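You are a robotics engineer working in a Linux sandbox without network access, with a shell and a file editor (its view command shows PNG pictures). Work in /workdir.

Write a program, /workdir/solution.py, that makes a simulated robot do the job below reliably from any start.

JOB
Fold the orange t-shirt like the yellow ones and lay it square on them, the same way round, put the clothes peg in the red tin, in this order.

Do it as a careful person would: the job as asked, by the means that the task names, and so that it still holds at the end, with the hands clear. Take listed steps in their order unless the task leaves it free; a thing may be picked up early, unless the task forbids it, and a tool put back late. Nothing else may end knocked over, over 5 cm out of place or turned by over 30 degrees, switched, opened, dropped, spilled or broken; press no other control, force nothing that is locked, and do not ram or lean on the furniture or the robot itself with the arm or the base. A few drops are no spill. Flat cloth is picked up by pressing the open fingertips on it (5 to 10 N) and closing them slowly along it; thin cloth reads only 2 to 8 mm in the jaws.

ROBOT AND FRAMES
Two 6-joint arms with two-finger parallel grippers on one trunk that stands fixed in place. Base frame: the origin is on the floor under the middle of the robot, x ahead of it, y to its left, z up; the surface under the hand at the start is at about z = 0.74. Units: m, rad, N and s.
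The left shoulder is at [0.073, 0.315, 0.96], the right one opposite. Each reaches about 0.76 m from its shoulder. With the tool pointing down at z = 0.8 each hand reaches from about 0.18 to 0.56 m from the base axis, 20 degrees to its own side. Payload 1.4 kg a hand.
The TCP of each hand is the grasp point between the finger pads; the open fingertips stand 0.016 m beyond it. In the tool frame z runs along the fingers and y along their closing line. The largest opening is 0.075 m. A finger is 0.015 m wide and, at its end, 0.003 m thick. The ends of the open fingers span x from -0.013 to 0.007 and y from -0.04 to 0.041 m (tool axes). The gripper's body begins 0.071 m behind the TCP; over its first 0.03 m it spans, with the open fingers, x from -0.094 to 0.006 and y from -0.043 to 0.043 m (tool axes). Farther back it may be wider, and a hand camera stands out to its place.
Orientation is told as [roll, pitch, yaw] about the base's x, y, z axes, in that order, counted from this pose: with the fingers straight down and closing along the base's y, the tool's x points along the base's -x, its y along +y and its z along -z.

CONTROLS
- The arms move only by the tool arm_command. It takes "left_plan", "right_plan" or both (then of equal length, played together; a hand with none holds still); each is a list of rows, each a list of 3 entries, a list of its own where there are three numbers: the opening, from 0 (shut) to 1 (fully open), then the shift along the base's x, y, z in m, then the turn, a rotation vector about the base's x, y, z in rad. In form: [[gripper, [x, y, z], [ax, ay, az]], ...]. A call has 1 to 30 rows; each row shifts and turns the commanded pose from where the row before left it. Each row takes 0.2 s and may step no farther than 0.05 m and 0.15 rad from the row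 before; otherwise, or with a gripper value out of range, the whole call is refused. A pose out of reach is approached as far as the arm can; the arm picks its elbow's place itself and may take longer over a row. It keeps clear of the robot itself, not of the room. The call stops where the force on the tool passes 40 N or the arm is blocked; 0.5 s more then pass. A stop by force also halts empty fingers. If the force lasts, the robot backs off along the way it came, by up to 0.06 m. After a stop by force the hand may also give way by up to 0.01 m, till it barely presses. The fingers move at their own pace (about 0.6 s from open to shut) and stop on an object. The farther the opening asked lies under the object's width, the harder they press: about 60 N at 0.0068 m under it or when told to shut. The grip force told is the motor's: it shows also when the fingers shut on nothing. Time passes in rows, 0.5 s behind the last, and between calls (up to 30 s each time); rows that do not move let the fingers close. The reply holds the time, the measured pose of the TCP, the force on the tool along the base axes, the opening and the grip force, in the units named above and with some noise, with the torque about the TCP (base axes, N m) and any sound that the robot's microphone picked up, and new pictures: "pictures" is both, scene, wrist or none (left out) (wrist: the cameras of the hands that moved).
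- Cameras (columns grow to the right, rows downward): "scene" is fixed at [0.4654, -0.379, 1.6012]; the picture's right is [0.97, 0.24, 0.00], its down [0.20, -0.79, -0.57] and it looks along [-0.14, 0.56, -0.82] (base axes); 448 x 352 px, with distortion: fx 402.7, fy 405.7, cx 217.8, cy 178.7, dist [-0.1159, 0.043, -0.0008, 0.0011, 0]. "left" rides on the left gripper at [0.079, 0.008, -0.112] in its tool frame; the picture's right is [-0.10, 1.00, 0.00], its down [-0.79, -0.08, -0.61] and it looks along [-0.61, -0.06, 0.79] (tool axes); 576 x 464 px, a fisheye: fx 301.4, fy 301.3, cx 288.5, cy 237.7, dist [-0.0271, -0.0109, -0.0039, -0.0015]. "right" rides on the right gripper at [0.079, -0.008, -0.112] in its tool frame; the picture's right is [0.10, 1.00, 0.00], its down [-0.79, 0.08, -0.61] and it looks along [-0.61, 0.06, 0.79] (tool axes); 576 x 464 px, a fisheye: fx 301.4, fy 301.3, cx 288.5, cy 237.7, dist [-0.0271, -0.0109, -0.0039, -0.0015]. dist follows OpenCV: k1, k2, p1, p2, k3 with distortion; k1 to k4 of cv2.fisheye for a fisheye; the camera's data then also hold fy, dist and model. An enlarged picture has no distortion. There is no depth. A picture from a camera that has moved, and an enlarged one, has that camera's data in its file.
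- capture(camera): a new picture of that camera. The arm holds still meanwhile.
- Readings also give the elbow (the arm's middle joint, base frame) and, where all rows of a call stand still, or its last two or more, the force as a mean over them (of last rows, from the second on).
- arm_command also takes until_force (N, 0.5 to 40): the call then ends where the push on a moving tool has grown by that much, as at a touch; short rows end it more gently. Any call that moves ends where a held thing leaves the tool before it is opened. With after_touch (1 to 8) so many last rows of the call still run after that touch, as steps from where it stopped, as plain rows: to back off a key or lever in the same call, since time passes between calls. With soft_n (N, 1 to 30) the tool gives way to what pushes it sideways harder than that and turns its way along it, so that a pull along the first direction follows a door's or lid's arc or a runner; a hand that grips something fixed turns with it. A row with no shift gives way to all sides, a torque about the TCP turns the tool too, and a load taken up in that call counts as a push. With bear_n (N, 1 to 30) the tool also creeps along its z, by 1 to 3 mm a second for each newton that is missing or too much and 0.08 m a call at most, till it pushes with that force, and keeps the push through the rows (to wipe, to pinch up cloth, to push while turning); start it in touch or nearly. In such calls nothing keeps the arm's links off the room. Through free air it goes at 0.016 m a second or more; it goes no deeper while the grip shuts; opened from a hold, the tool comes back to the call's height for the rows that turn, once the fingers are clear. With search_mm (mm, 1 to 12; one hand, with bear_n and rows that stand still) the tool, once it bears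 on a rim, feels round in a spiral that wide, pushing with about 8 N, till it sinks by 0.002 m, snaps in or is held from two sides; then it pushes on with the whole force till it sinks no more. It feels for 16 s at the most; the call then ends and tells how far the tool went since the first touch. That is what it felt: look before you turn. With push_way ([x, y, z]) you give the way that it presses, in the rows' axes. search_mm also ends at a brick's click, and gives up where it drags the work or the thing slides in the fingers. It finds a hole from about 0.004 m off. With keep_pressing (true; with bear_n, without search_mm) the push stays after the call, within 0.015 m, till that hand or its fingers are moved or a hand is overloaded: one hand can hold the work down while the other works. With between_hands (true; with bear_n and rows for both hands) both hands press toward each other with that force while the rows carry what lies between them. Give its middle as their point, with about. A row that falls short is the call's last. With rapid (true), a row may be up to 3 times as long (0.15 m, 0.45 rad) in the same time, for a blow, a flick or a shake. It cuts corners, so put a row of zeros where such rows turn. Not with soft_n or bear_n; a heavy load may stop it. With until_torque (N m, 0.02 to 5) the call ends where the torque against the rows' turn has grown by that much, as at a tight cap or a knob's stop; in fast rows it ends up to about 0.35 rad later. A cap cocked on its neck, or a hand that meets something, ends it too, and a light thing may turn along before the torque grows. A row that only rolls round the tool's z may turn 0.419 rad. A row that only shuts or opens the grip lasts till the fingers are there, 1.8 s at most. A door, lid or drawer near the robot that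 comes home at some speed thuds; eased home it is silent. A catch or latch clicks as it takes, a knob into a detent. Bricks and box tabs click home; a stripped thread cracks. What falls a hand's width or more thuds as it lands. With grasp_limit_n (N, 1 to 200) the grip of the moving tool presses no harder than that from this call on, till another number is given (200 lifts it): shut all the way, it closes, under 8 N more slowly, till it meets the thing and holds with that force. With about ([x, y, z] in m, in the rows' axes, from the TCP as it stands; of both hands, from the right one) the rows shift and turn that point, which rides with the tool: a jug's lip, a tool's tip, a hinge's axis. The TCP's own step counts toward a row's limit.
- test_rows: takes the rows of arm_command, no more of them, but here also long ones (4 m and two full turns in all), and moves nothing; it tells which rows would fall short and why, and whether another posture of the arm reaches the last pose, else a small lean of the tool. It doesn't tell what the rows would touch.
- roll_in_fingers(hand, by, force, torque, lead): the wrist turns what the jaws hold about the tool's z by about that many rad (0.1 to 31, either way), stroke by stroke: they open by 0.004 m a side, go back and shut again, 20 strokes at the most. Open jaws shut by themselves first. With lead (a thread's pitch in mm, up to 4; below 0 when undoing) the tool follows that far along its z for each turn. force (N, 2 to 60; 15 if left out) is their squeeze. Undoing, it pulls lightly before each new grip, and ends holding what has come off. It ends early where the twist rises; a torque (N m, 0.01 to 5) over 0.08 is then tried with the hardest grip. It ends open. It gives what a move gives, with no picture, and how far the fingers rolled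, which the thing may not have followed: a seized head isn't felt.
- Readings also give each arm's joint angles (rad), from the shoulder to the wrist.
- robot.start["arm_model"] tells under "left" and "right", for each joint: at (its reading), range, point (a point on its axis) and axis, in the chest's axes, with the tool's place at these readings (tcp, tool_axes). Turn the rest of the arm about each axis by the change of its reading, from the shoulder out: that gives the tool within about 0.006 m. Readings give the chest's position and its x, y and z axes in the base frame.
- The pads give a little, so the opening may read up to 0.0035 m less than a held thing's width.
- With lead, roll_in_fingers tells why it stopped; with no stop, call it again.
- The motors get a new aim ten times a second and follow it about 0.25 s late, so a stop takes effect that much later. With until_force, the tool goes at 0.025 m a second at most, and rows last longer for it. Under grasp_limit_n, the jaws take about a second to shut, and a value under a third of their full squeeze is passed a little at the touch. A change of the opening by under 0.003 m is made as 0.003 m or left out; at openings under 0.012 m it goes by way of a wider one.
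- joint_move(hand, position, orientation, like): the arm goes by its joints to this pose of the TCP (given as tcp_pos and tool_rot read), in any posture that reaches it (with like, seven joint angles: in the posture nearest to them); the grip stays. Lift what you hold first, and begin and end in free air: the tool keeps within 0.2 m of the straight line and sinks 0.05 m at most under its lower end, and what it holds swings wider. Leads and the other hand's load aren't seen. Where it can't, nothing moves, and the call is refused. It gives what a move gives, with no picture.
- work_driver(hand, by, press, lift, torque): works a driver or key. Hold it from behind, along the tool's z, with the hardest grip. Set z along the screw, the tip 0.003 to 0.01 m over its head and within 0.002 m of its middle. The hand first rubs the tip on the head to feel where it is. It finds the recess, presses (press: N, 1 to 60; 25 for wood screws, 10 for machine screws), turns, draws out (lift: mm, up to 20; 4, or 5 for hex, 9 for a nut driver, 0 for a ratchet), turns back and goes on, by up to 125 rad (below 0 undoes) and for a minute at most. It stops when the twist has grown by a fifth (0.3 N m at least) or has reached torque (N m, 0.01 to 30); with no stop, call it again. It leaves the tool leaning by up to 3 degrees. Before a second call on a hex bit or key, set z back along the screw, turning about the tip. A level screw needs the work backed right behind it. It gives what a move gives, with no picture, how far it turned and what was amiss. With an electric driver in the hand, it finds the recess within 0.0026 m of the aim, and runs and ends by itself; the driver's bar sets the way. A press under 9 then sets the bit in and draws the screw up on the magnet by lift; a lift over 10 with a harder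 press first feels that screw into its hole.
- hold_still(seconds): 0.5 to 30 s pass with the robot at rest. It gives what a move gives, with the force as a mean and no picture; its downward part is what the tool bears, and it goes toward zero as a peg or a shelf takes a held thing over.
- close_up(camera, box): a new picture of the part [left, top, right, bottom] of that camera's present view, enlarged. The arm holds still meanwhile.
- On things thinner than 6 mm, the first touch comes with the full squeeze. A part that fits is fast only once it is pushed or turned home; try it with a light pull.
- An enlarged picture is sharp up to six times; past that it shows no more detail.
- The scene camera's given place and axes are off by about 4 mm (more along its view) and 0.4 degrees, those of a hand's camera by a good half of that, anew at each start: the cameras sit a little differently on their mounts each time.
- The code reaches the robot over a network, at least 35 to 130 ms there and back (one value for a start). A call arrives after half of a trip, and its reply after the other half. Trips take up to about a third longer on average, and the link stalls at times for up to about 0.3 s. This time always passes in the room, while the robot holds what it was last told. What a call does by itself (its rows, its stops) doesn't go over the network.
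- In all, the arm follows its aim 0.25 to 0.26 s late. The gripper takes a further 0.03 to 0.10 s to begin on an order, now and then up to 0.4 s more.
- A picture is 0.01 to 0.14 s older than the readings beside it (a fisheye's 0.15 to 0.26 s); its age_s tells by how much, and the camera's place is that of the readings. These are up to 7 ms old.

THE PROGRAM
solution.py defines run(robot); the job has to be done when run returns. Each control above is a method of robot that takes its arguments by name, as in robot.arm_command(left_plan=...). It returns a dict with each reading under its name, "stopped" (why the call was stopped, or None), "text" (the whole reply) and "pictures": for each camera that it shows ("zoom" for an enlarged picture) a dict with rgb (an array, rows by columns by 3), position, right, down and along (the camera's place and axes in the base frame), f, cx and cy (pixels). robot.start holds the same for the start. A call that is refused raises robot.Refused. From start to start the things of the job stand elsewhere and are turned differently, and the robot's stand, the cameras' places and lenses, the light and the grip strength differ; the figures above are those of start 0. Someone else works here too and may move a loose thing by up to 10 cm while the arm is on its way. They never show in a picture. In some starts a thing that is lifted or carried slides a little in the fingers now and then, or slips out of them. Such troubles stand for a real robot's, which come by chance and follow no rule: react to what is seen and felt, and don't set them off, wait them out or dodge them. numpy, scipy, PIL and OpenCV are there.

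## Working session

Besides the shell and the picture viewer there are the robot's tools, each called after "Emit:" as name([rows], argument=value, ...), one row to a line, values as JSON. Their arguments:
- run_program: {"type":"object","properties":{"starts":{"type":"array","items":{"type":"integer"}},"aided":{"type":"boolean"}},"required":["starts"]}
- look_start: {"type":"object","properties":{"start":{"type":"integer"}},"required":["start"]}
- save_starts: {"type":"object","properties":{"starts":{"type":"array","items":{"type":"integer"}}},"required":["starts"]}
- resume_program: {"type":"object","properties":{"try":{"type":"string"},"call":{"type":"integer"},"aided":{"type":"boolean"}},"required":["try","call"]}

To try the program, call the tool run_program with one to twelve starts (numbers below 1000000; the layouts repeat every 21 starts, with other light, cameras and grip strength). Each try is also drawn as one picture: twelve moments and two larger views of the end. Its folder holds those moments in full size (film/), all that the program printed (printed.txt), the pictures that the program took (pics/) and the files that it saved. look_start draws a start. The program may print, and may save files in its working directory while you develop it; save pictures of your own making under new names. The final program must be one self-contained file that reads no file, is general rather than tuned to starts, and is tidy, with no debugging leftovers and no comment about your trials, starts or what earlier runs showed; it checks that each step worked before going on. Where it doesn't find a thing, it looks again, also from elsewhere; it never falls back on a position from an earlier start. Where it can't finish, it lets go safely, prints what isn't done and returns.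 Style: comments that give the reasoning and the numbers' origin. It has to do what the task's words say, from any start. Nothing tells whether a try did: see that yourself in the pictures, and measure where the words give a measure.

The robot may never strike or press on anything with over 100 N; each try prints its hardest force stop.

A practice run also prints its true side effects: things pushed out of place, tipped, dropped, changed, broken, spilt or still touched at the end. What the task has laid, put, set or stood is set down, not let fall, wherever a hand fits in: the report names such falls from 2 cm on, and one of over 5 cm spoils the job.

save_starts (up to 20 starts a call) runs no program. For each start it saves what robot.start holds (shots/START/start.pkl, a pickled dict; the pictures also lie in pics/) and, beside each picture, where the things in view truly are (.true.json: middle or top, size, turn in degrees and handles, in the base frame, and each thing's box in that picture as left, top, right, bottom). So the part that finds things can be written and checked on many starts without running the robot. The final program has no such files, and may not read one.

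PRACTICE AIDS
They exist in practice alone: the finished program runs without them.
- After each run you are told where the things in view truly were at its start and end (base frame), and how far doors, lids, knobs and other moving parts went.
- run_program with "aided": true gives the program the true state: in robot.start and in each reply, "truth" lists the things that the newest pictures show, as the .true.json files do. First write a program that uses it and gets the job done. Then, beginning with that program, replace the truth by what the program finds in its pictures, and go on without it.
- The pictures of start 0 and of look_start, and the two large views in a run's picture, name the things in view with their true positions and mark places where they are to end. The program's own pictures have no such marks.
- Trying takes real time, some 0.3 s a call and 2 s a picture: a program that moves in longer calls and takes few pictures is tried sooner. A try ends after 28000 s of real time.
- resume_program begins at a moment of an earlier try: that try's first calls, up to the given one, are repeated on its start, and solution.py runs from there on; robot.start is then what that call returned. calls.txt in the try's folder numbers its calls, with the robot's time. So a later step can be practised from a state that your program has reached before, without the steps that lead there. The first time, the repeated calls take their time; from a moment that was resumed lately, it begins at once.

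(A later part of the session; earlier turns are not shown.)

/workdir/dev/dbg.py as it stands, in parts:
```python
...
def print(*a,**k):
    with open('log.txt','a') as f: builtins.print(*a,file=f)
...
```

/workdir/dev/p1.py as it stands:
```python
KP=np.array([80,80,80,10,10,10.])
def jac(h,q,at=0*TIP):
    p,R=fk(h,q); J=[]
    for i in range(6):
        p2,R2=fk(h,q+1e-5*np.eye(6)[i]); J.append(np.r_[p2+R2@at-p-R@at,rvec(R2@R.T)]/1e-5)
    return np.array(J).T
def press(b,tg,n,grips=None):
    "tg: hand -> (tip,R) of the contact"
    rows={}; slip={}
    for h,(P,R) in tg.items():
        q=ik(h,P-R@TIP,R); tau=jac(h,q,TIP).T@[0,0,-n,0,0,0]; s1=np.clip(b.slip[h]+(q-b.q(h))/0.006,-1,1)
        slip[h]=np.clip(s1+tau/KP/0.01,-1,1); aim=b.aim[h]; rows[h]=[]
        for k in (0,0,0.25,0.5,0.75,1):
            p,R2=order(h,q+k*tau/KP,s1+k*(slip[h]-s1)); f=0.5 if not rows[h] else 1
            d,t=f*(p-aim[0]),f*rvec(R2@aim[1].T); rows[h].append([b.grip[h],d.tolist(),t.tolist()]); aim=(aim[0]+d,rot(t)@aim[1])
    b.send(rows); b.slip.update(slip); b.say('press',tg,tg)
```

Emit:
run_program(starts=[432,433,434,435,436,437,438,439,440,441,442,443])

```text
start 432: the program ran to its end; ended at 211 s after 109 calls; force stops 0; side effects: none; picture: runs/038_start432/film.png
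truly, at the start (base frame, m): orange t-shirt middle [0.423, -0.221, 0.742], its own corners (two of the hem, then the upper outer ends) [[0.193, -0.053, 0.742], [0.19, -0.385, 0.742], [0.536, -0.474, 0.743], [0.54, 0.03, 0.743]], the middle of its top edge [0.626, -0.223, 0.742], 100% lying open; clothes peg middle [0.519, 0.378, 0.747], turned -135.0 degrees; peg tin top [0.628, 0.169, 0.744], turned -65.0 degrees; folded yellow t-shirt middle [0.285, 0.295, 0.771], turned -89.0 degrees; folded yellow t-shirt middle [0.295, 0.287, 0.75], turned -92.0 degrees
truly, at the end (base frame, m): orange t-shirt middle [0.276, 0.299, 0.796], its own corners (two of the hem, then the upper outer ends) [[0.352, 0.308, 0.806], [0.369, 0.267, 0.791], [0.323, 0.326, 0.795], [0.321, 0.242, 0.797]], the middle of its top edge [0.386, 0.299, 0.783], 27% lying open; clothes peg middle [0.636, 0.16, 0.751], turned -94.0 degrees; peg tin top [0.628, 0.169, 0.744], turned -65.0 degrees; porch post middle [0.24, -0.575, 0.764], turned -90.0 degrees; gable with a hole middle [0.245, -0.635, 0.777], turned 0.0 degrees; porch post middle [0.32, -0.575, 0.764], turned -90.0 degrees; long plain log middle [0.245, -0.695, 0.75], turned 0.0 degrees; chimney middle [0.42, -0.575, 0.759], turned -90.0 degrees; long green log middle [0.245, -0.745, 0.75], turned 0.0 degrees; plain gable middle [0.425, -0.635, 0.777], turned 0.0 degrees; long plain log middle [0.245, -0.795, 0.75], turned 0.0 degrees; long green log middle [0.425, -0.695, 0.75], turned 0.0 degrees; folded yellow t-shirt middle [0.285, 0.295, 0.771], turned -89.0 degrees; long plain log middle [0.425, -0.745, 0.75], turned 0.0 degrees; long plain log middle [0.245, -0.845, 0.75], turned 0.0 degrees; folded yellow t-shirt middle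 [0.295, 0.287, 0.75], turned -92.0 degrees
The shirt is on the pile and the peg is in the tin.

start 433: the program ran to its end; ended at 220 s after 109 calls; force stops 0; side effects: clothes peg was let fall 2 cm into its place; picture: runs/038_start433/film.png
truly, at the start (base frame, m): orange t-shirt middle [0.562, -0.14, 0.742], its own corners (two of the hem, then the upper outer ends) [[0.348, 0.049, 0.742], [0.315, -0.283, 0.742], [0.652, -0.402, 0.743], [0.701, 0.1, 0.743]], the middle of its top edge [0.764, -0.159, 0.742], 100% lying open; clothes peg middle [0.548, 0.263, 0.747], turned -92.0 degrees; peg tin top [0.697, 0.346, 0.744], turned -128.0 degrees; folded yellow t-shirt middle [0.364, 0.279, 0.771], turned -85.0 degrees; folded yellow t-shirt middle [0.377, 0.275, 0.75], turned -88.0 degrees
truly, at the end (base frame, m): orange t-shirt middle [0.364, 0.27, 0.797], its own corners (two of the hem, then the upper outer ends) [[0.439, 0.301, 0.797], [0.451, 0.272, 0.791], [0.39, 0.31, 0.791], [0.421, 0.215, 0.804]], the middle of its top edge [0.476, 0.277, 0.783], 25% lying open; clothes peg middle [0.7, 0.346, 0.751], turned -84.0 degrees; peg tin top [0.697, 0.346, 0.744], turned -128.0 degrees; porch post middle [0.34, -0.525, 0.764], turned -90.0 degrees; gable with a hole middle [0.345, -0.585, 0.777], turned 0.0 degrees; long plain log middle [0.345, -0.645, 0.75], turned 0.0 degrees; porch post middle [0.42, -0.525, 0.764], turned -90.0 degrees; long green log middle [0.345, -0.695, 0.75], turned 0.0 degrees; long plain log middle [0.345, -0.745, 0.75], turned 0.0 degrees; chimney middle [0.52, -0.525, 0.759], turned -90.0 degrees; plain gable middle [0.525, -0.585, 0.777], turned 0.0 degrees; long plain log middle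 [0.345, -0.795, 0.75], turned 0.0 degrees; long plain log middle [0.525, -0.695, 0.75], turned 0.0 degrees; folded yellow t-shirt middle [0.364, 0.279, 0.771], turned -85.0 degrees; long plain log middle [0.525, -0.745, 0.75], turned 0.0 degrees; folded yellow t-shirt middle [0.377, 0.275, 0.75], turned -88.0 degrees
The shirt is on the pile and the peg is in the tin.

start 434: the program ran to its end; ended at 203 s after 108 calls; force stops 0; side effects: none; picture: runs/038_start434/film.png
truly, at the start (base frame, m): orange t-shirt middle [0.44, -0.134, 0.742], its own corners (two of the hem, then the upper outer ends) [[0.183, -0.01, 0.742], [0.241, -0.338, 0.742], [0.597, -0.362, 0.743], [0.509, 0.134, 0.743]], the middle of its top edge [0.64, -0.099, 0.742], 100% lying open; clothes peg middle [0.482, 0.249, 0.747], turned -134.0 degrees; peg tin top [0.688, 0.339, 0.744], turned -56.0 degrees; folded yellow t-shirt middle [0.278, 0.315, 0.771], turned -79.0 degrees; folded yellow t-shirt middle [0.292, 0.315, 0.75], turned -81.0 degrees; porch post middle [0.32, -0.475, 0.764], turned -90.0 degrees; porch post middle [0.24, -0.475, 0.764], turned -90.0 degrees
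truly, at the end (base frame, m): orange t-shirt middle [0.285, 0.316, 0.795], its own corners (two of the hem, then the upper outer ends) [[0.379, 0.368, 0.791], [0.388, 0.332, 0.787], [0.333, 0.342, 0.796], [0.331, 0.262, 0.801]], the middle of its top edge [0.394, 0.318, 0.794], 26% lying open; clothes peg middle [0.701, 0.348, 0.751], turned -79.0 degrees; peg tin top [0.688, 0.339, 0.744], turned -56.0 degrees; gable with a hole middle [0.245, -0.535, 0.777], turned 0.0 degrees; porch post middle [0.24, -0.475, 0.764], turned -90.0 degrees; porch post middle [0.32, -0.475, 0.764], turned -90.0 degrees; long plain log middle [0.245, -0.595, 0.75], turned 0.0 degrees; long green log middle [0.245, -0.645, 0.75], turned 0.0 degrees; plain gable middle [0.425, -0.535, 0.777], turned 0.0 degrees; long plain log middle [0.245, -0.695, 0.75], turned 0.0 degrees; chimney middle [0.42, -0.475, 0.759], turned -90.0 degrees; long green log middle [0.425, -0.595, 0.75], turned 0.0 degrees; long plain log middle [0.245, -0.745, 0.75], turned 0.0 degrees; long plain log middle [0.425, -0.645, 0.75], turned 0.0 degrees; long plain log middle [0.425, -0.695, 0.75], turned 0.0 degrees; long plain log middle [0.425, -0.745, 0.75], turned 0.0 degrees
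The shirt is on the pile and the peg is in the tin.

start 435: the program ran to its end; ended at 209 s after 109 calls; force stops 0; side effects: none; picture: runs/038_start435/film.png
truly, at the start (base frame, m): orange t-shirt middle [0.427, -0.113, 0.742], its own corners (two of the hem, then the upper outer ends) [[0.206, 0.067, 0.742], [0.186, -0.265, 0.742], [0.526, -0.372, 0.743], [0.557, 0.131, 0.743]], the middle of its top edge [0.63, -0.126, 0.742], 100% lying open; clothes peg middle [0.546, 0.249, 0.747], turned -119.0 degrees; peg tin top [0.69, 0.288, 0.744], turned -114.0 degrees; folded yellow t-shirt middle [0.298, 0.367, 0.771], turned -87.0 degrees; folded yellow t-shirt middle [0.31, 0.361, 0.75], turned -90.0 degrees
truly, at the end (base frame, m): orange t-shirt middle [0.292, 0.375, 0.795], its own corners (two of the hem, then the upper outer ends) [[0.388, 0.436, 0.787], [0.387, 0.376, 0.789], [0.344, 0.422, 0.79], [0.349, 0.337, 0.804]], the middle of its top edge [0.401, 0.381, 0.783], 27% lying open; clothes peg middle [0.711, 0.272, 0.751], turned -112.0 degrees; peg tin top [0.69, 0.288, 0.744], turned -114.0 degrees; porch post middle [0.24, -0.525, 0.764], turned -90.0 degrees; gable with a hole middle [0.245, -0.585, 0.777], turned 0.0 degrees; porch post middle [0.32, -0.525, 0.764], turned -90.0 degrees; long plain log middle [0.245, -0.645, 0.75], turned 0.0 degrees; long green log middle [0.245, -0.695, 0.75], turned 0.0 degrees; chimney middle [0.42, -0.525, 0.759], turned -90.0 degrees; plain gable middle [0.425, -0.585, 0.777], turned 0.0 degrees; long plain log middle [0.245, -0.745, 0.75], turned 0.0 degrees; long green log middle [0.425, -0.645, 0.75], turned 0.0 degrees; folded yellow t-shirt middle [0.298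, 0.367, 0.771], turned -87.0 degrees; folded yellow t-shirt middle [0.31, 0.361, 0.75], turned -90.0 degrees; long plain log middle [0.425, -0.695, 0.75], turned 0.0 degrees; long plain log middle [0.245, -0.795, 0.75], turned 0.0 degrees
The shirt is on the pile and the peg is in the tin.

start 436: the program ran to its end; ended at 234 s after 126 calls; force stops 0; side effects: none; picture: runs/038_start436/film.png
truly, at the start (base frame, m): orange t-shirt middle [0.456, -0.087, 0.742], its own corners (two of the hem, then the upper outer ends) [[0.193, 0.024, 0.742], [0.268, -0.301, 0.742], [0.624, -0.307, 0.743], [0.511, 0.185, 0.743]], the middle of its top edge [0.654, -0.041, 0.742], 100% lying open; clothes peg middle [0.477, 0.303, 0.747], turned -110.0 degrees; peg tin top [0.59, 0.252, 0.744], turned -64.0 degrees; folded yellow t-shirt middle [0.28, 0.427, 0.771], turned -88.0 degrees; folded yellow t-shirt middle [0.291, 0.42, 0.75], turned -91.0 degrees
truly, at the end (base frame, m): orange t-shirt middle [0.277, 0.428, 0.795], its own corners (two of the hem, then the upper outer ends) [[0.378, 0.47, 0.793], [0.37, 0.413, 0.799], [0.321, 0.487, 0.792], [0.325, 0.366, 0.799]], the middle of its top edge [0.39, 0.422, 0.789], 26% lying open; clothes peg middle [0.606, 0.255, 0.751], turned -75.0 degrees; peg tin top [0.59, 0.252, 0.744], turned -64.0 degrees; gable with a hole middle [0.245, -0.535, 0.777], turned 0.0 degrees; porch post middle [0.24, -0.475, 0.764], turned -90.0 degrees; long plain log middle [0.245, -0.595, 0.75], turned 0.0 degrees; porch post middle [0.32, -0.475, 0.764], turned -90.0 degrees; long green log middle [0.245, -0.645, 0.75], turned 0.0 degrees; long plain log middle [0.245, -0.695, 0.75], turned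 0.0 degrees; plain gable middle [0.425, -0.535, 0.777], turned 0.0 degrees; chimney middle [0.42, -0.475, 0.759], turned -90.0 degrees; folded yellow t-shirt middle [0.28, 0.427, 0.771], turned -88.0 degrees; long green log middle [0.425, -0.595, 0.75], turned 0.0 degrees; long plain log middle [0.245, -0.745, 0.75], turned 0.0 degrees; folded yellow t-shirt middle [0.291, 0.42, 0.75], turned -91.0 degrees; long plain log middle [0.425, -0.645, 0.75], turned 0.0 degrees
The shirt is on the pile and the peg is in the tin.

start 437: the program ran to its end; ended at 209 s after 109 calls; force stops 0; side effects: none; picture: runs/038_start437/film.png
truly, at the start (base frame, m): orange t-shirt middle [0.501, -0.162, 0.742], its own corners (two of the hem, then the upper outer ends) [[0.261, -0.008, 0.742], [0.279, -0.34, 0.742], [0.629, -0.408, 0.743], [0.602, 0.096, 0.743]], the middle of its top edge [0.704, -0.151, 0.742], 100% lying open; clothes peg middle [0.557, 0.347, 0.747], turned -110.0 degrees; peg tin top [0.752, 0.306, 0.744], turned -78.0 degrees; folded yellow t-shirt middle [0.34, 0.304, 0.771], turned -101.0 degrees; folded yellow t-shirt middle [0.348, 0.291, 0.75], turned -104.0 degrees
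truly, at the end (base frame, m): orange t-shirt middle [0.33, 0.302, 0.795], its own corners (two of the hem, then the upper outer ends) [[0.432, 0.327, 0.787], [0.418, 0.265, 0.787], [0.391, 0.346, 0.795], [0.373, 0.236, 0.807]], the middle of its top edge [0.438, 0.292, 0.783], 27% lying open; clothes peg middle [0.761, 0.315, 0.751], turned -83.0 degrees; peg tin top [0.752, 0.306, 0.744], turned -78.0 degrees; porch post middle [0.29, -0.525, 0.764], turned -90.0 degrees; gable with a hole middle [0.295, -0.585, 0.777], turned 0.0 degrees; porch post middle [0.37, -0.525, 0.764], turned -90.0 degrees; long plain log middle [0.295, -0.645, 0.75], turned 0.0 degrees; long green log middle [0.295, -0.695, 0.75], turned 0.0 degrees; long plain log middle [0.295, -0.745, 0.75], turned 0.0 degrees; chimney middle [0.47, -0.525, 0.759], turned -90.0 degrees; plain gable middle [0.475, -0.585, 0.777], turned 0.0 degrees; long green log middle [0.475, -0.645, 0.75], turned 0.0 degrees; long plain log middle [0.295, -0.795, 0.75], turned 0.0 degrees; long plain log middle [0.475, -0.695, 0.75], turned 0.0 degrees; folded yellow t-shirt middle [0.34, 0.304, 0.771], turned -101.0 degrees; long plain log middle [0.475, -0.745, 0.75], turned 0.0 degrees
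The shirt is on the pile and the peg is in the tin.

start 438: the program ran to its end; ended at 207 s after 110 calls; force stops 0; side effects: none; picture: runs/038_start438/film.png
truly, at the start (base frame, m): orange t-shirt middle [0.416, -0.087, 0.742], its own corners (two of the hem, then the upper outer ends) [[0.196, 0.093, 0.742], [0.175, -0.239, 0.742], [0.515, -0.346, 0.743], [0.546, 0.157, 0.743]], the middle of its top edge [0.619, -0.1, 0.742], 100% lying open; clothes peg middle [0.522, 0.289, 0.747], turned -50.0 degrees; peg tin top [0.672, 0.353, 0.744], turned -88.0 degrees; folded yellow t-shirt middle [0.293, 0.322, 0.771], turned -84.0 degrees; folded yellow t-shirt middle [0.307, 0.319, 0.75], turned -86.0 degrees
truly, at the end (base frame, m): orange t-shirt middle [0.28, 0.323, 0.796], its own corners (two of the hem, then the upper outer ends) [[0.348, 0.345, 0.795], [0.346, 0.319, 0.786], [0.321, 0.349, 0.791], [0.339, 0.281, 0.8]], the middle of its top edge [0.4, 0.324, 0.783], 27% lying open; clothes peg middle [0.684, 0.353, 0.751], turned -76.0 degrees; peg tin top [0.672, 0.353, 0.744], turned -88.0 degrees; gable with a hole middle [0.245, -0.535, 0.777], turned 0.0 degrees; porch post middle [0.24, -0.475, 0.764], turned -90.0 degrees; porch post middle [0.32, -0.475, 0.764], turned -90.0 degrees; long plain log middle [0.245, -0.595, 0.75], turned 0.0 degrees; long green log middle [0.245, -0.645, 0.75], turned 0.0 degrees; long plain log middle [0.245, -0.695, 0.75], turned 0.0 degrees; plain gable middle [0.425, -0.535, 0.777], turned 0.0 degrees; chimney middle [0.42, -0.475, 0.759], turned -90.0 degrees; long green log middle [0.425, -0.595, 0.75], turned 0.0 degrees; long plain log middle [0.245, -0.745, 0.75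], turned 0.0 degrees; long plain log middle [0.425, -0.645, 0.75], turned 0.0 degrees; long plain log middle [0.425, -0.695, 0.75], turned 0.0 degrees; folded yellow t-shirt middle [0.293, 0.322, 0.771], turned -84.0 degrees
The shirt is on the pile and the peg is in the tin.

start 439: the program ran to its end; ended at 208 s after 109 calls; force stops 0; side effects: none; picture: runs/038_start439/film.png
truly, at the start (base frame, m): orange t-shirt middle [0.517, -0.125, 0.742], its own corners (two of the hem, then the upper outer ends) [[0.237, -0.068, 0.742], [0.373, -0.372, 0.742], [0.724, -0.309, 0.743], [0.518, 0.151, 0.742]], the middle of its top edge [0.702, -0.043, 0.742], 100% lying open; clothes peg middle [0.558, 0.218, 0.747], turned 61.0 degrees; peg tin top [0.669, 0.301, 0.744], turned -98.0 degrees; folded yellow t-shirt middle [0.336, 0.322, 0.771], turned -94.0 degrees; folded yellow t-shirt middle [0.345, 0.309, 0.75], turned -97.0 degrees
truly, at the end (base frame, m): orange t-shirt middle [0.332, 0.317, 0.795], its own corners (two of the hem, then the upper outer ends) [[0.412, 0.339, 0.794], [0.407, 0.287, 0.792], [0.381, 0.332, 0.787], [0.381, 0.253, 0.803]], the middle of its top edge [0.451, 0.32, 0.781], 27% lying open; clothes peg middle [0.689, 0.3, 0.751], turned 81.0 degrees; peg tin top [0.669, 0.301, 0.744], turned -98.0 degrees; porch post middle [0.29, -0.525, 0.764], turned -90.0 degrees; gable with a hole middle [0.295, -0.585, 0.777], turned 0.0 degrees; porch post middle [0.37, -0.525, 0.764], turned -90.0 degrees; long plain log middle [0.295, -0.645, 0.75], turned 0.0 degrees; long green log middle [0.295, -0.695, 0.75], turned 0.0 degrees; chimney middle [0.47, -0.525, 0.759], turned -90.0 degrees; long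 plain log middle [0.295, -0.745, 0.75], turned 0.0 degrees; plain gable middle [0.475, -0.585, 0.777], turned 0.0 degrees; long plain log middle [0.295, -0.795, 0.75], turned 0.0 degrees; long plain log middle [0.475, -0.695, 0.75], turned 0.0 degrees; folded yellow t-shirt middle [0.336, 0.322, 0.771], turned -94.0 degrees; long plain log middle [0.475, -0.745, 0.75], turned 0.0 degrees; folded yellow t-shirt middle [0.345, 0.309, 0.75], turned -97.0 degrees
The shirt is on the pile and the peg is in the tin.

start 440: the program ran to its end; ended at 225 s after 111 calls; force stops 0; side effects: none; picture: runs/038_start440/film.png
truly, at the start (base frame, m): orange t-shirt middle [0.44, -0.065, 0.742], its own corners (two of the hem, then the upper outer ends) [[0.18, 0.052, 0.742], [0.246, -0.274, 0.742], [0.603, -0.289, 0.743], [0.502, 0.205, 0.743]], the middle of its top edge [0.639, -0.024, 0.742], 100% lying open; clothes peg middle [0.495, 0.338, 0.747], turned -110.0 degrees; peg tin top [0.62, 0.365, 0.744], turned -119.0 degrees; folded yellow t-shirt middle [0.29, 0.401, 0.771], turned -78.0 degrees; folded yellow t-shirt middle [0.304, 0.402, 0.75], turned -81.0 degrees; red tin middle [0.62, 0.365, 0.76], turned -119.0 degrees
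truly, at the end (base frame, m): orange t-shirt middle [0.292, 0.405, 0.796], its own corners (two of the hem, then the upper outer ends) [[0.398, 0.457, 0.79], [0.393, 0.42, 0.794], [0.326, 0.465, 0.801], [0.31, 0.353, 0.795]], the middle of its top edge [0.397, 0.431, 0.795], 25% lying open; clothes peg middle [0.626, 0.364, 0.751], turned -94.0 degrees; peg tin top [0.62, 0.365, 0.744], turned -119.0 degrees; gable with a hole middle [0.245, -0.535, 0.777], turned 0.0 degrees; porch post middle [0.24, -0.475, 0.764], turned -90.0 degrees; porch post middle [0.32, -0.475, 0.764], turned -90.0 degrees; long plain log middle [0.245, -0.595, 0.75], turned 0.0 degrees; long green log middle [0.245, -0.645, 0.75], turned 0.0 degrees; plain gable middle [0.425, -0.535, 0.777], turned 0.0 degrees; chimney middle [0.42, -0.475, 0.759], turned -90.0 degrees; long plain log middle [0.245, -0.695, 0.75], turned 0.0 degrees; long green log middle [0.425, -0.595, 0.75], turned 0.0 degrees; long plain log middle [0.425, -0.645, 0.75], turned 0.0 degrees; folded yellow t-shirt middle [0.29, 0.401, 0.771], turned -78.0 degrees; long plain log middle [0.245, -0.745, 0.75], turned 0.0 degrees; long plain log middle [0.425, -0.695, 0.75], turned 0.0 degrees
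The shirt is on the pile and the peg is in the tin.

start 441: the program ran to its end; ended at 204 s after 109 calls; force stops 0; side effects: none; picture: runs/038_start441/film.png
truly, at the start (base frame, m): orange t-shirt middle [0.459, -0.08, 0.742], its own corners (two of the hem, then the upper outer ends) [[0.212, 0.061, 0.742], [0.246, -0.27, 0.742], [0.599, -0.319, 0.743], [0.547, 0.182, 0.743]], the middle of its top edge [0.661, -0.06, 0.742], 100% lying open; clothes peg middle [0.518, 0.334, 0.747], turned -96.0 degrees; peg tin top [0.615, 0.255, 0.744], turned -107.0 degrees; folded yellow t-shirt middle [0.304, 0.364, 0.771], turned -80.0 degrees; folded yellow t-shirt middle [0.318, 0.364, 0.75], turned -83.0 degrees
truly, at the end (base frame, m): orange t-shirt middle [0.301, 0.363, 0.795], its own corners (two of the hem, then the upper outer ends) [[0.383, 0.386, 0.798], [0.404, 0.359, 0.794], [0.346, 0.386, 0.795], [0.373, 0.324, 0.812]], the middle of its top edge [0.406, 0.382, 0.792], 26% lying open; clothes peg middle [0.629, 0.246, 0.751], turned -105.0 degrees; peg tin top [0.615, 0.255, 0.744], turned -107.0 degrees; gable with a hole middle [0.245, -0.535, 0.777], turned 0.0 degrees; porch post middle [0.24, -0.475, 0.764], turned -90.0 degrees; porch post middle [0.32, -0.475, 0.764], turned -90.0 degrees; long plain log middle [0.245, -0.595, 0.75], turned 0.0 degrees; long green log middle [0.245, -0.645, 0.75], turned 0.0 degrees; long plain log middle [0.245, -0.695, 0.75], turned 0.0 degrees; plain gable middle [0.425, -0.535, 0.777], turned 0.0 degrees; chimney middle [0.42, -0.475, 0.759], turned -90.0 degrees; long green log middle [0.425, -0.595, 0.75], turned 0.0 degrees; long plain log middle [0.245, -0.745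, 0.75], turned 0.0 degrees; long plain log middle [0.425, -0.645, 0.75], turned 0.0 degrees; long plain log middle [0.425, -0.695, 0.75], turned 0.0 degrees; folded yellow t-shirt middle [0.304, 0.364, 0.771], turned -80.0 degrees
The shirt is on the pile and the peg is in the tin.

start 442: the program ran to its end; ended at 221 s after 110 calls; force stops 0; side effects: none; picture: runs/038_start442/film.png
truly, at the start (base frame, m): orange t-shirt middle [0.497, -0.113, 0.742], its own corners (two of the hem, then the upper outer ends) [[0.288, 0.081, 0.742], [0.247, -0.249, 0.742], [0.579, -0.377, 0.743], [0.642, 0.123, 0.743]], the middle of its top edge [0.698, -0.138, 0.742], 100% lying open; clothes peg middle [0.537, 0.368, 0.747], turned -89.0 degrees; peg tin top [0.653, 0.319, 0.744], turned -67.0 degrees; folded yellow t-shirt middle [0.341, 0.342, 0.771], turned -106.0 degrees; folded yellow t-shirt middle [0.348, 0.332, 0.75], turned -109.0 degrees; red tin middle [0.653, 0.319, 0.76], turned -67.0 degrees
truly, at the end (base frame, m): orange t-shirt middle [0.33, 0.344, 0.797], its own corners (two of the hem, then the upper outer ends) [[0.391, 0.342, 0.789], [0.388, 0.304, 0.794], [0.376, 0.321, 0.793], [0.369, 0.265, 0.809]], the middle of its top edge [0.445, 0.298, 0.783], 27% lying open; clothes peg middle [0.664, 0.318, 0.751], turned -81.0 degrees; peg tin top [0.653, 0.319, 0.744], turned -67.0 degrees; porch post middle [0.29, -0.525, 0.764], turned -90.0 degrees; gable with a hole middle [0.295, -0.585, 0.777], turned 0.0 degrees; porch post middle [0.37, -0.525, 0.764], turned -90.0 degrees; long plain log middle [0.295, -0.645, 0.75], turned 0.0 degrees; long green log middle [0.295, -0.695, 0.75], turned 0.0 degrees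; chimney middle [0.47, -0.525, 0.759], turned -90.0 degrees; long plain log middle [0.295, -0.745, 0.75], turned 0.0 degrees; plain gable middle [0.475, -0.585, 0.777], turned 0.0 degrees; long green log middle [0.475, -0.645, 0.75], turned 0.0 degrees; long plain log middle [0.295, -0.795, 0.75], turned 0.0 degrees; folded yellow t-shirt middle [0.341, 0.342, 0.771], turned -106.0 degrees; long plain log middle [0.475, -0.695, 0.75], turned 0.0 degrees; folded yellow t-shirt middle [0.348, 0.332, 0.75], turned -109.0 degrees
The shirt is on the pile and the peg is in the tin.

start 443: the program ran to its end; ended at 204 s after 109 calls; force stops 0; side effects: none; picture: runs/038_start443/film.png
truly, at the start (base frame, m): orange t-shirt middle [0.44, -0.093, 0.742], its own corners (two of the hem, then the upper outer ends) [[0.171, 0.002, 0.742], [0.264, -0.318, 0.742], [0.621, -0.303, 0.743], [0.479, 0.181, 0.743]], the middle of its top edge [0.635, -0.036, 0.742], 100% lying open; clothes peg middle [0.53, 0.397, 0.747], turned 87.0 degrees; peg tin top [0.693, 0.199, 0.744], turned -83.0 degrees; folded yellow t-shirt middle [0.284, 0.352, 0.771], turned -89.0 degrees; folded yellow t-shirt middle [0.295, 0.344, 0.75], turned -92.0 degrees
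truly, at the end (base frame, m): orange t-shirt middle [0.285, 0.353, 0.795], its own corners (two of the hem, then the upper outer ends) [[0.374, 0.377, 0.797], [0.386, 0.349, 0.787], [0.325, 0.396, 0.799], [0.338, 0.297, 0.801]], the middle of its top edge [0.39, 0.338, 0.791], 26% lying open; clothes peg middle [0.697, 0.186, 0.751], turned 68.0 degrees; peg tin top [0.693, 0.199, 0.744], turned -83.0 degrees; porch post middle [0.24, -0.525, 0.764], turned -90.0 degrees; gable with a hole middle [0.245, -0.585, 0.777], turned 0.0 degrees; porch post middle [0.32, -0.525, 0.764], turned -90.0 degrees; long plain log middle [0.245, -0.645, 0.75], turned 0.0 degrees; long green log middle [0.245, -0.695, 0.75], turned 0.0 degrees; chimney middle [0.42, -0.525, 0.759], turned -90.0 degrees; plain gable middle [0.425, -0.585, 0.777], turned 0.0 degrees; long plain log middle [0.245, -0.745, 0.75], turned 0.0 degrees; long green log middle [0.425, -0.645, 0.75], turned 0.0 degrees; folded yellow t-shirt middle [0.284, 0.352, 0.771], turned -89.0 degrees; long plain log middle [0.425, -0.695, 0.75], turned 0.0 degrees; long plain log middle [0.245, -0.795, 0.75], turned 0.0 degrees; folded yellow t-shirt middle [0.295, 0.344, 0.75], turned -92.0 degrees
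The shirt is on the pile and the peg is in the tin.
```

```bash
cd /workdir/dev/fin; ls; (python3 p1.py 038 || (cd .. && python3 p1.py 038)) 2>&1 | tail -40
```

```text
a_core.py
b_vision.py
c_steps.py
c_steps_run31.py
c_steps_run35.py
c_steps_run37.py
cand.pkl
expo.pkl
final.py
final_peg.pkl
final_run37.py
m2.sh
mk.sh
mock2.py
old_final.py
old_final_peg.pkl
p1.py
q1.py
q2.py
q3.py
q4.py
q5.py
q6.py
r1.py
r2.py
r3.py
t1.py
t10.py
t11.py
t12.py
t13.py
t14.py
t2.py
t3.py
t4.py
t5.py
t6.py
t7.py
t8.py
t9.py
v1.py
v2.py
v3.py
v4.py
v5.py
v6.py
v7.py
v8.py
v9.py
w1.py
w12.py
w2.py
x1.py
432 u  -116  109 len  225 | v   -85   95 width  180 | far   -85   93 near   -82   97 | sun  -25 | cam shift 18
433 u  -105  110 len  215 | v   -97   74 width  171 | far   -96   75 near   -97   69 | sun  -47 | cam shift 9
434 u   -94  125 len  219 | v   -90   87 width  177 | far   -89   88 near   -89   86 | sun  -43 | cam shift 14
435 u  -111  111 len  222 | v   -83  112 width  195 | far   -81  114 near   -84   95 | sun  -24 | cam shift 23
436 u  -107  114 len  221 | v   -88   93 width  181 | far   -89   95 near   -83   83 | sun  -31 | cam shift 10
437 u  -116  104 len  220 | v   -93   94 width  187 | far   -94   96 near   -90   76 | sun  -28 | cam shift 16
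438 u  -114  114 len  228 | v   -89   86 width  175 | far   -83   87 near   -90   85 | sun  -35 | cam shift 6
439 u  -108  116 len  224 | v   -89   90 width  179 | far   -88   91 near   -90   78 | sun  -29 | cam shift 12
440 u  -100  123 len  223 | v   -80   94 width  174 | far   -81   90 near   -72   96 | sun  -16 | cam shift 4
441 u  -110  110 len  220 | v   -88   95 width  183 | far   -89   96 near   -83   91 | sun  -24 | cam shift 7
442 u  -120  113 len  233 | v   -91   85 width  176 | far   -87   82 near   -89   86 | sun  -42 | cam shift 14
443 u  -109  112 len  221 | v   -95   91 width  186 | far   -96   91 near   -86   91 | sun  -37 | cam shift 24
```

View /workdir/dev/o.png

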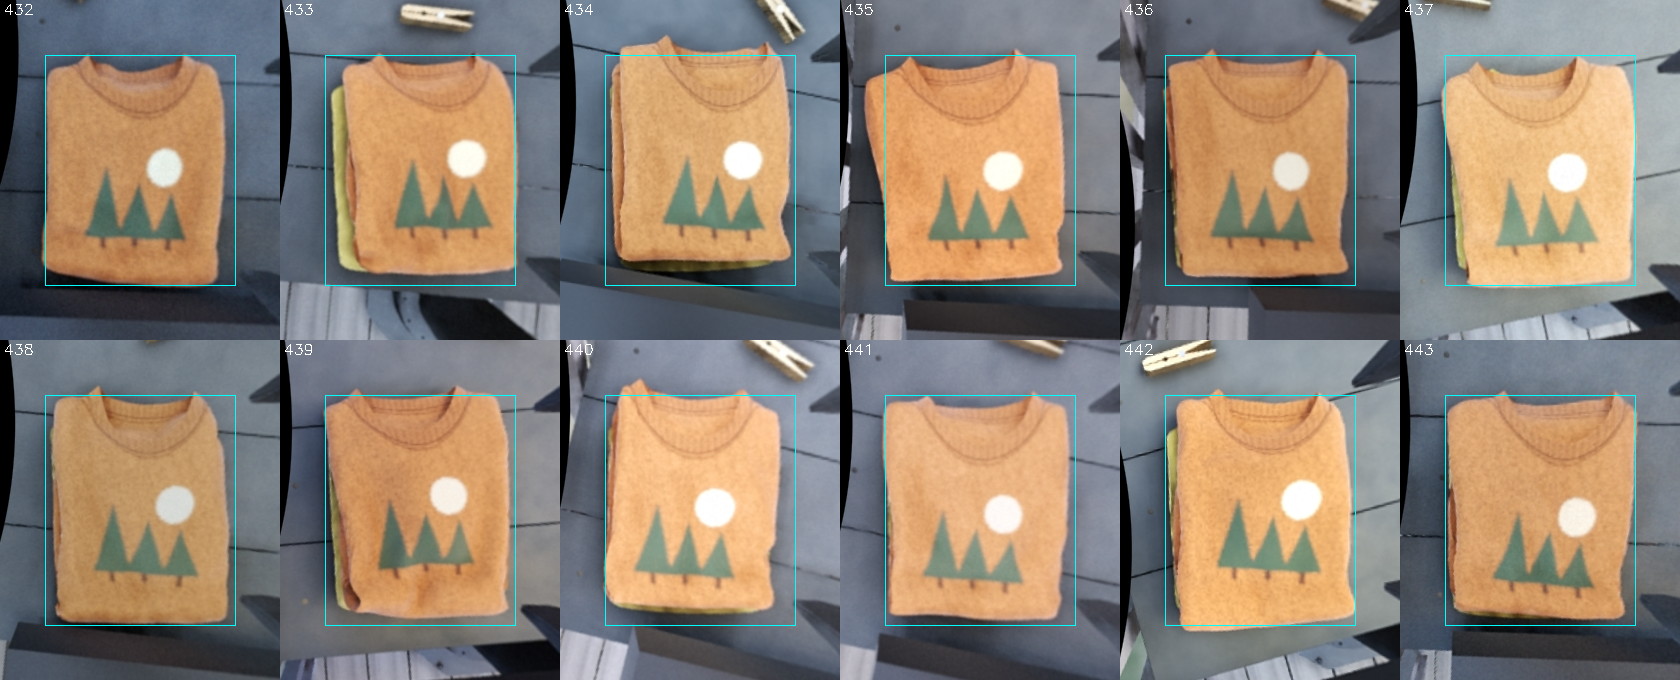

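```bash
cd /workdir/dev/fin; cat p1.py; python3 - <<'E'
import numpy as np
D={432:([0.276,0.299],[0.386,0.299],[0.285,0.295],-89),
433:([0.364,0.27],[0.476,0.277],[0.364,0.279],-85),
434:([0.285,0.316],[0.394,0.318],[0.278,0.315],-79),
435:([0.292,0.375],[0.401,0.381],[0.298,0.367],-87),
436:([0.277,0.428],[0.39,0.422],[0.28,0.427],-88),
437:([0.33,0.302],[0.438,0.292],[0.34,0.304],-101),
438:([0.28,0.323],[0.4,0.324],[0.293,0.322],-84),
439:([0.332,0.317],[0.451,0.32],[0.336,0.322],-94),
440:([0.292,0.405],[0.397,0.431],[0.29,0.401],-78),
441:([0.301,0.363],[0.406,0.382],[0.304,0.364],-80),
442:([0.33,0.344],[0.445,0.298],[0.341,0.342],-106),
443:([0.285,0.353],[0.39,0.338],[0.284,0.352],-89)}
R=[]
for k,(m,n,p,y) in D.items():
    a=np.radians(y+90);u=np.array([np.cos(a),np.sin(a)]);v=np.array([-u[1],u[0]])
    m=np.array(m)-p;n=np.array(n)-p
    r=[m@u*1e3,m@v*1e3,n@u*1e3,n@v*1e3,(n-m)@v*1e3];R.append(r)
    print(k,'centre u %5.0f v %5.0f | neck u %5.0f v %5.0f | neck-centre v %5.0f'%tuple(r))
R=np.array(R);print(R.mean(0).round(1),R.std(0).round(1))
E
```

```text
"p1.py RUN: packet against pile, from a plain run's own pictures (same pose before and after)"
import sys,glob,os; sys.path.insert(0,'..')
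from base import loadpic,save
from final import *
from q4 import sunpos
ims=[]
for d in sorted(glob.glob(f'/workdir/runs/{sys.argv[1]}_start*')):
    P=sorted(glob.glob(d+'/pics/*.png')); z=[i for i,p in enumerate(P) if 'zoom' in p]
    calls=open(d+'/calls.txt').read()
    def L(p):
        pic=loadpic(p[:-4]); pic['grey']=table_grey(pic); return pic
    k=[i for i in z if 'right' in P[i-1] and i>10]      # zooms that follow a right-hand picture: pile, then pile again
    before=[p for p in P[k[-2]:k[-1]] if 'left' in p][-1]; after=[p for p in P[k[-1]:] if 'left' in p][0]
    a,b=L(before),L(after); F=fit_pile(a,Frame((0.32,0.32))).frame
    M,U,V,S=sunpos(b,F,0.057,(-0.17,0.17),(-0.17,0.17),(-0.05,0.07))
    e=lambda m,X:np.percentile(X[m],[0.3,99.7])*1e3
    cu=e(M,U); cv=e(M,V); band=lambda lo,hi:e(M&(U>lo)&(U<hi),V)
    far,near=band(0.04,0.085),band(-0.08,-0.035)
    print(d[-3:],'u %5.0f %4.0f len %4.0f | v %5.0f %4.0f width %4.0f | far %5.0f %4.0f near %5.0f %4.0f | sun %4.0f | cam shift %.0f'%(*cu,np.ptp(cu),*cv,np.ptp(cv),*far,*near,V[S].mean()*1e3,np.linalg.norm(a['position']-b['position'])*1e3))
    rgb=plan_view(b,F,0.057,(-0.17,0.17),(-0.14,0.14),0.001)[0][::-1,::-1].copy()
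    cv2.rectangle(rgb,(140-95,170-115),(140+95,170+115),(0,255,255),1); cv2.putText(rgb,d[-3:],(3,14),0,0.5,(255,255,255),1); ims.append(rgb)
ims+=[ims[0]*0]*(12-len(ims))
save('../o.png',np.vstack([np.hstack(ims[:6]),np.hstack(ims[6:])]))
432 centre u    -9 v     4 | neck u   101 v     2 | neck-centre v    -2
433 centre u    -1 v    -9 | neck u   111 v   -12 | neck-centre v    -3
434 centre u     7 v    -0 | neck u   114 v   -19 | neck-centre v   -19
435 centre u    -6 v     8 | neck u   104 v     9 | neck-centre v     0
436 centre u    -3 v     1 | neck u   110 v    -9 | neck-centre v   -10
437 centre u    -9 v    -4 | neck u    98 v     7 | neck-centre v    11
438 centre u   -13 v     2 | neck u   107 v    -9 | neck-centre v   -12
439 centre u    -4 v    -5 | neck u   115 v     6 | neck-centre v    11
440 centre u     3 v     3 | neck u   111 v     7 | neck-centre v     4
441 centre u    -3 v    -0 | neck u   104 v     0 | neck-centre v     0
442 centre u   -11 v    -1 | neck u   112 v   -14 | neck-centre v   -13
443 centre u     1 v     1 | neck u   106 v   -16 | neck-centre v   -17
[ -4.    0.  107.7  -4.   -4. ] [5.7 4.4 5.1 9.7 9.6]
```

View /workdir/runs/038_start433/film.png

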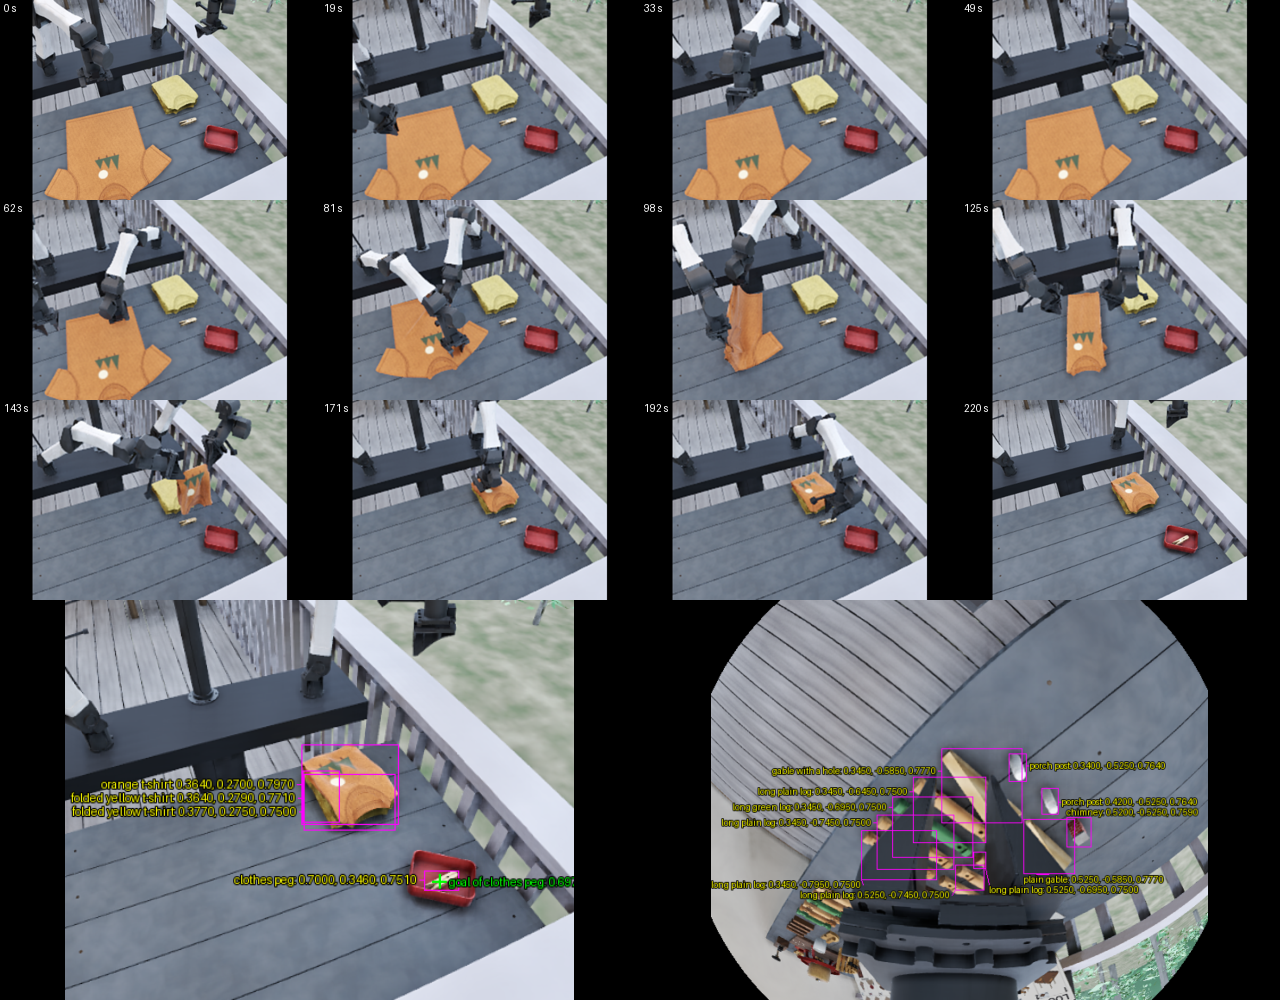

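```bash
cd /workdir/runs; cut -c1-170 038_start436/calls.txt | tail -50; echo; cut -c1-200 038_start433/calls.txt | tail -22
```

```text
77 164.8 s arm_command
78 166.2 s arm_command
79 169.4 s arm_command
80 170.7 s hold_still
81 170.8 s capture
82 171.0 s close_up
83 173.1 s arm_command
84 174.4 s hold_still
85 174.6 s capture
86 174.7 s close_up
87 178.1 s arm_command
88 179.4 s hold_still
89 179.5 s capture
90 182.6 s arm_command
91 183.9 s hold_still
92 184.0 s capture
93 185.2 s arm_command
94 187.0 s arm_command
95 187.8 s arm_command
96 191.0 s arm_command
97 192.7 s arm_command
98 192.8 s close_up
99 194.4 s arm_command
100 195.7 s hold_still
101 195.8 s capture
102 196.0 s close_up
103 198.9 s arm_command
104 200.2 s hold_still
105 200.3 s capture
106 203.6 s arm_command
107 204.9 s hold_still
108 205.1 s capture
109 206.1 s arm_command
110 207.9 s arm_command
111 208.8 s arm_command
112 211.4 s arm_command
113 213.1 s arm_command
114 216.0 s arm_command
115 216.8 s arm_command
116 217.7 s arm_command
117 219.0 s hold_still
118 219.1 s capture
119 221.5 s arm_command
120 222.6 s arm_command
121 225.4 s arm_command
122 225.5 s close_up
123 227.3 s arm_command
124 228.6 s hold_still
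125 228.7 s capture
126 233.8 s arm_command

88 186.2 s hold_still
89 186.3 s capture
90 190.2 s arm_command
91 191.5 s hold_still
92 191.6 s capture
93 192.9 s arm_command
94 194.7 s arm_command
95 195.7 s arm_command
96 198.1 s arm_command
97 200.0 s arm_command
98 202.8 s arm_command
99 203.7 s arm_command
100 205.0 s hold_still
101 205.1 s capture
102 207.0 s arm_command
103 208.1 s arm_command
104 210.9 s arm_command
105 211.0 s close_up
106 212.8 s arm_command
107 214.1 s hold_still
108 214.2 s capture
109 219.9 s arm_command
```

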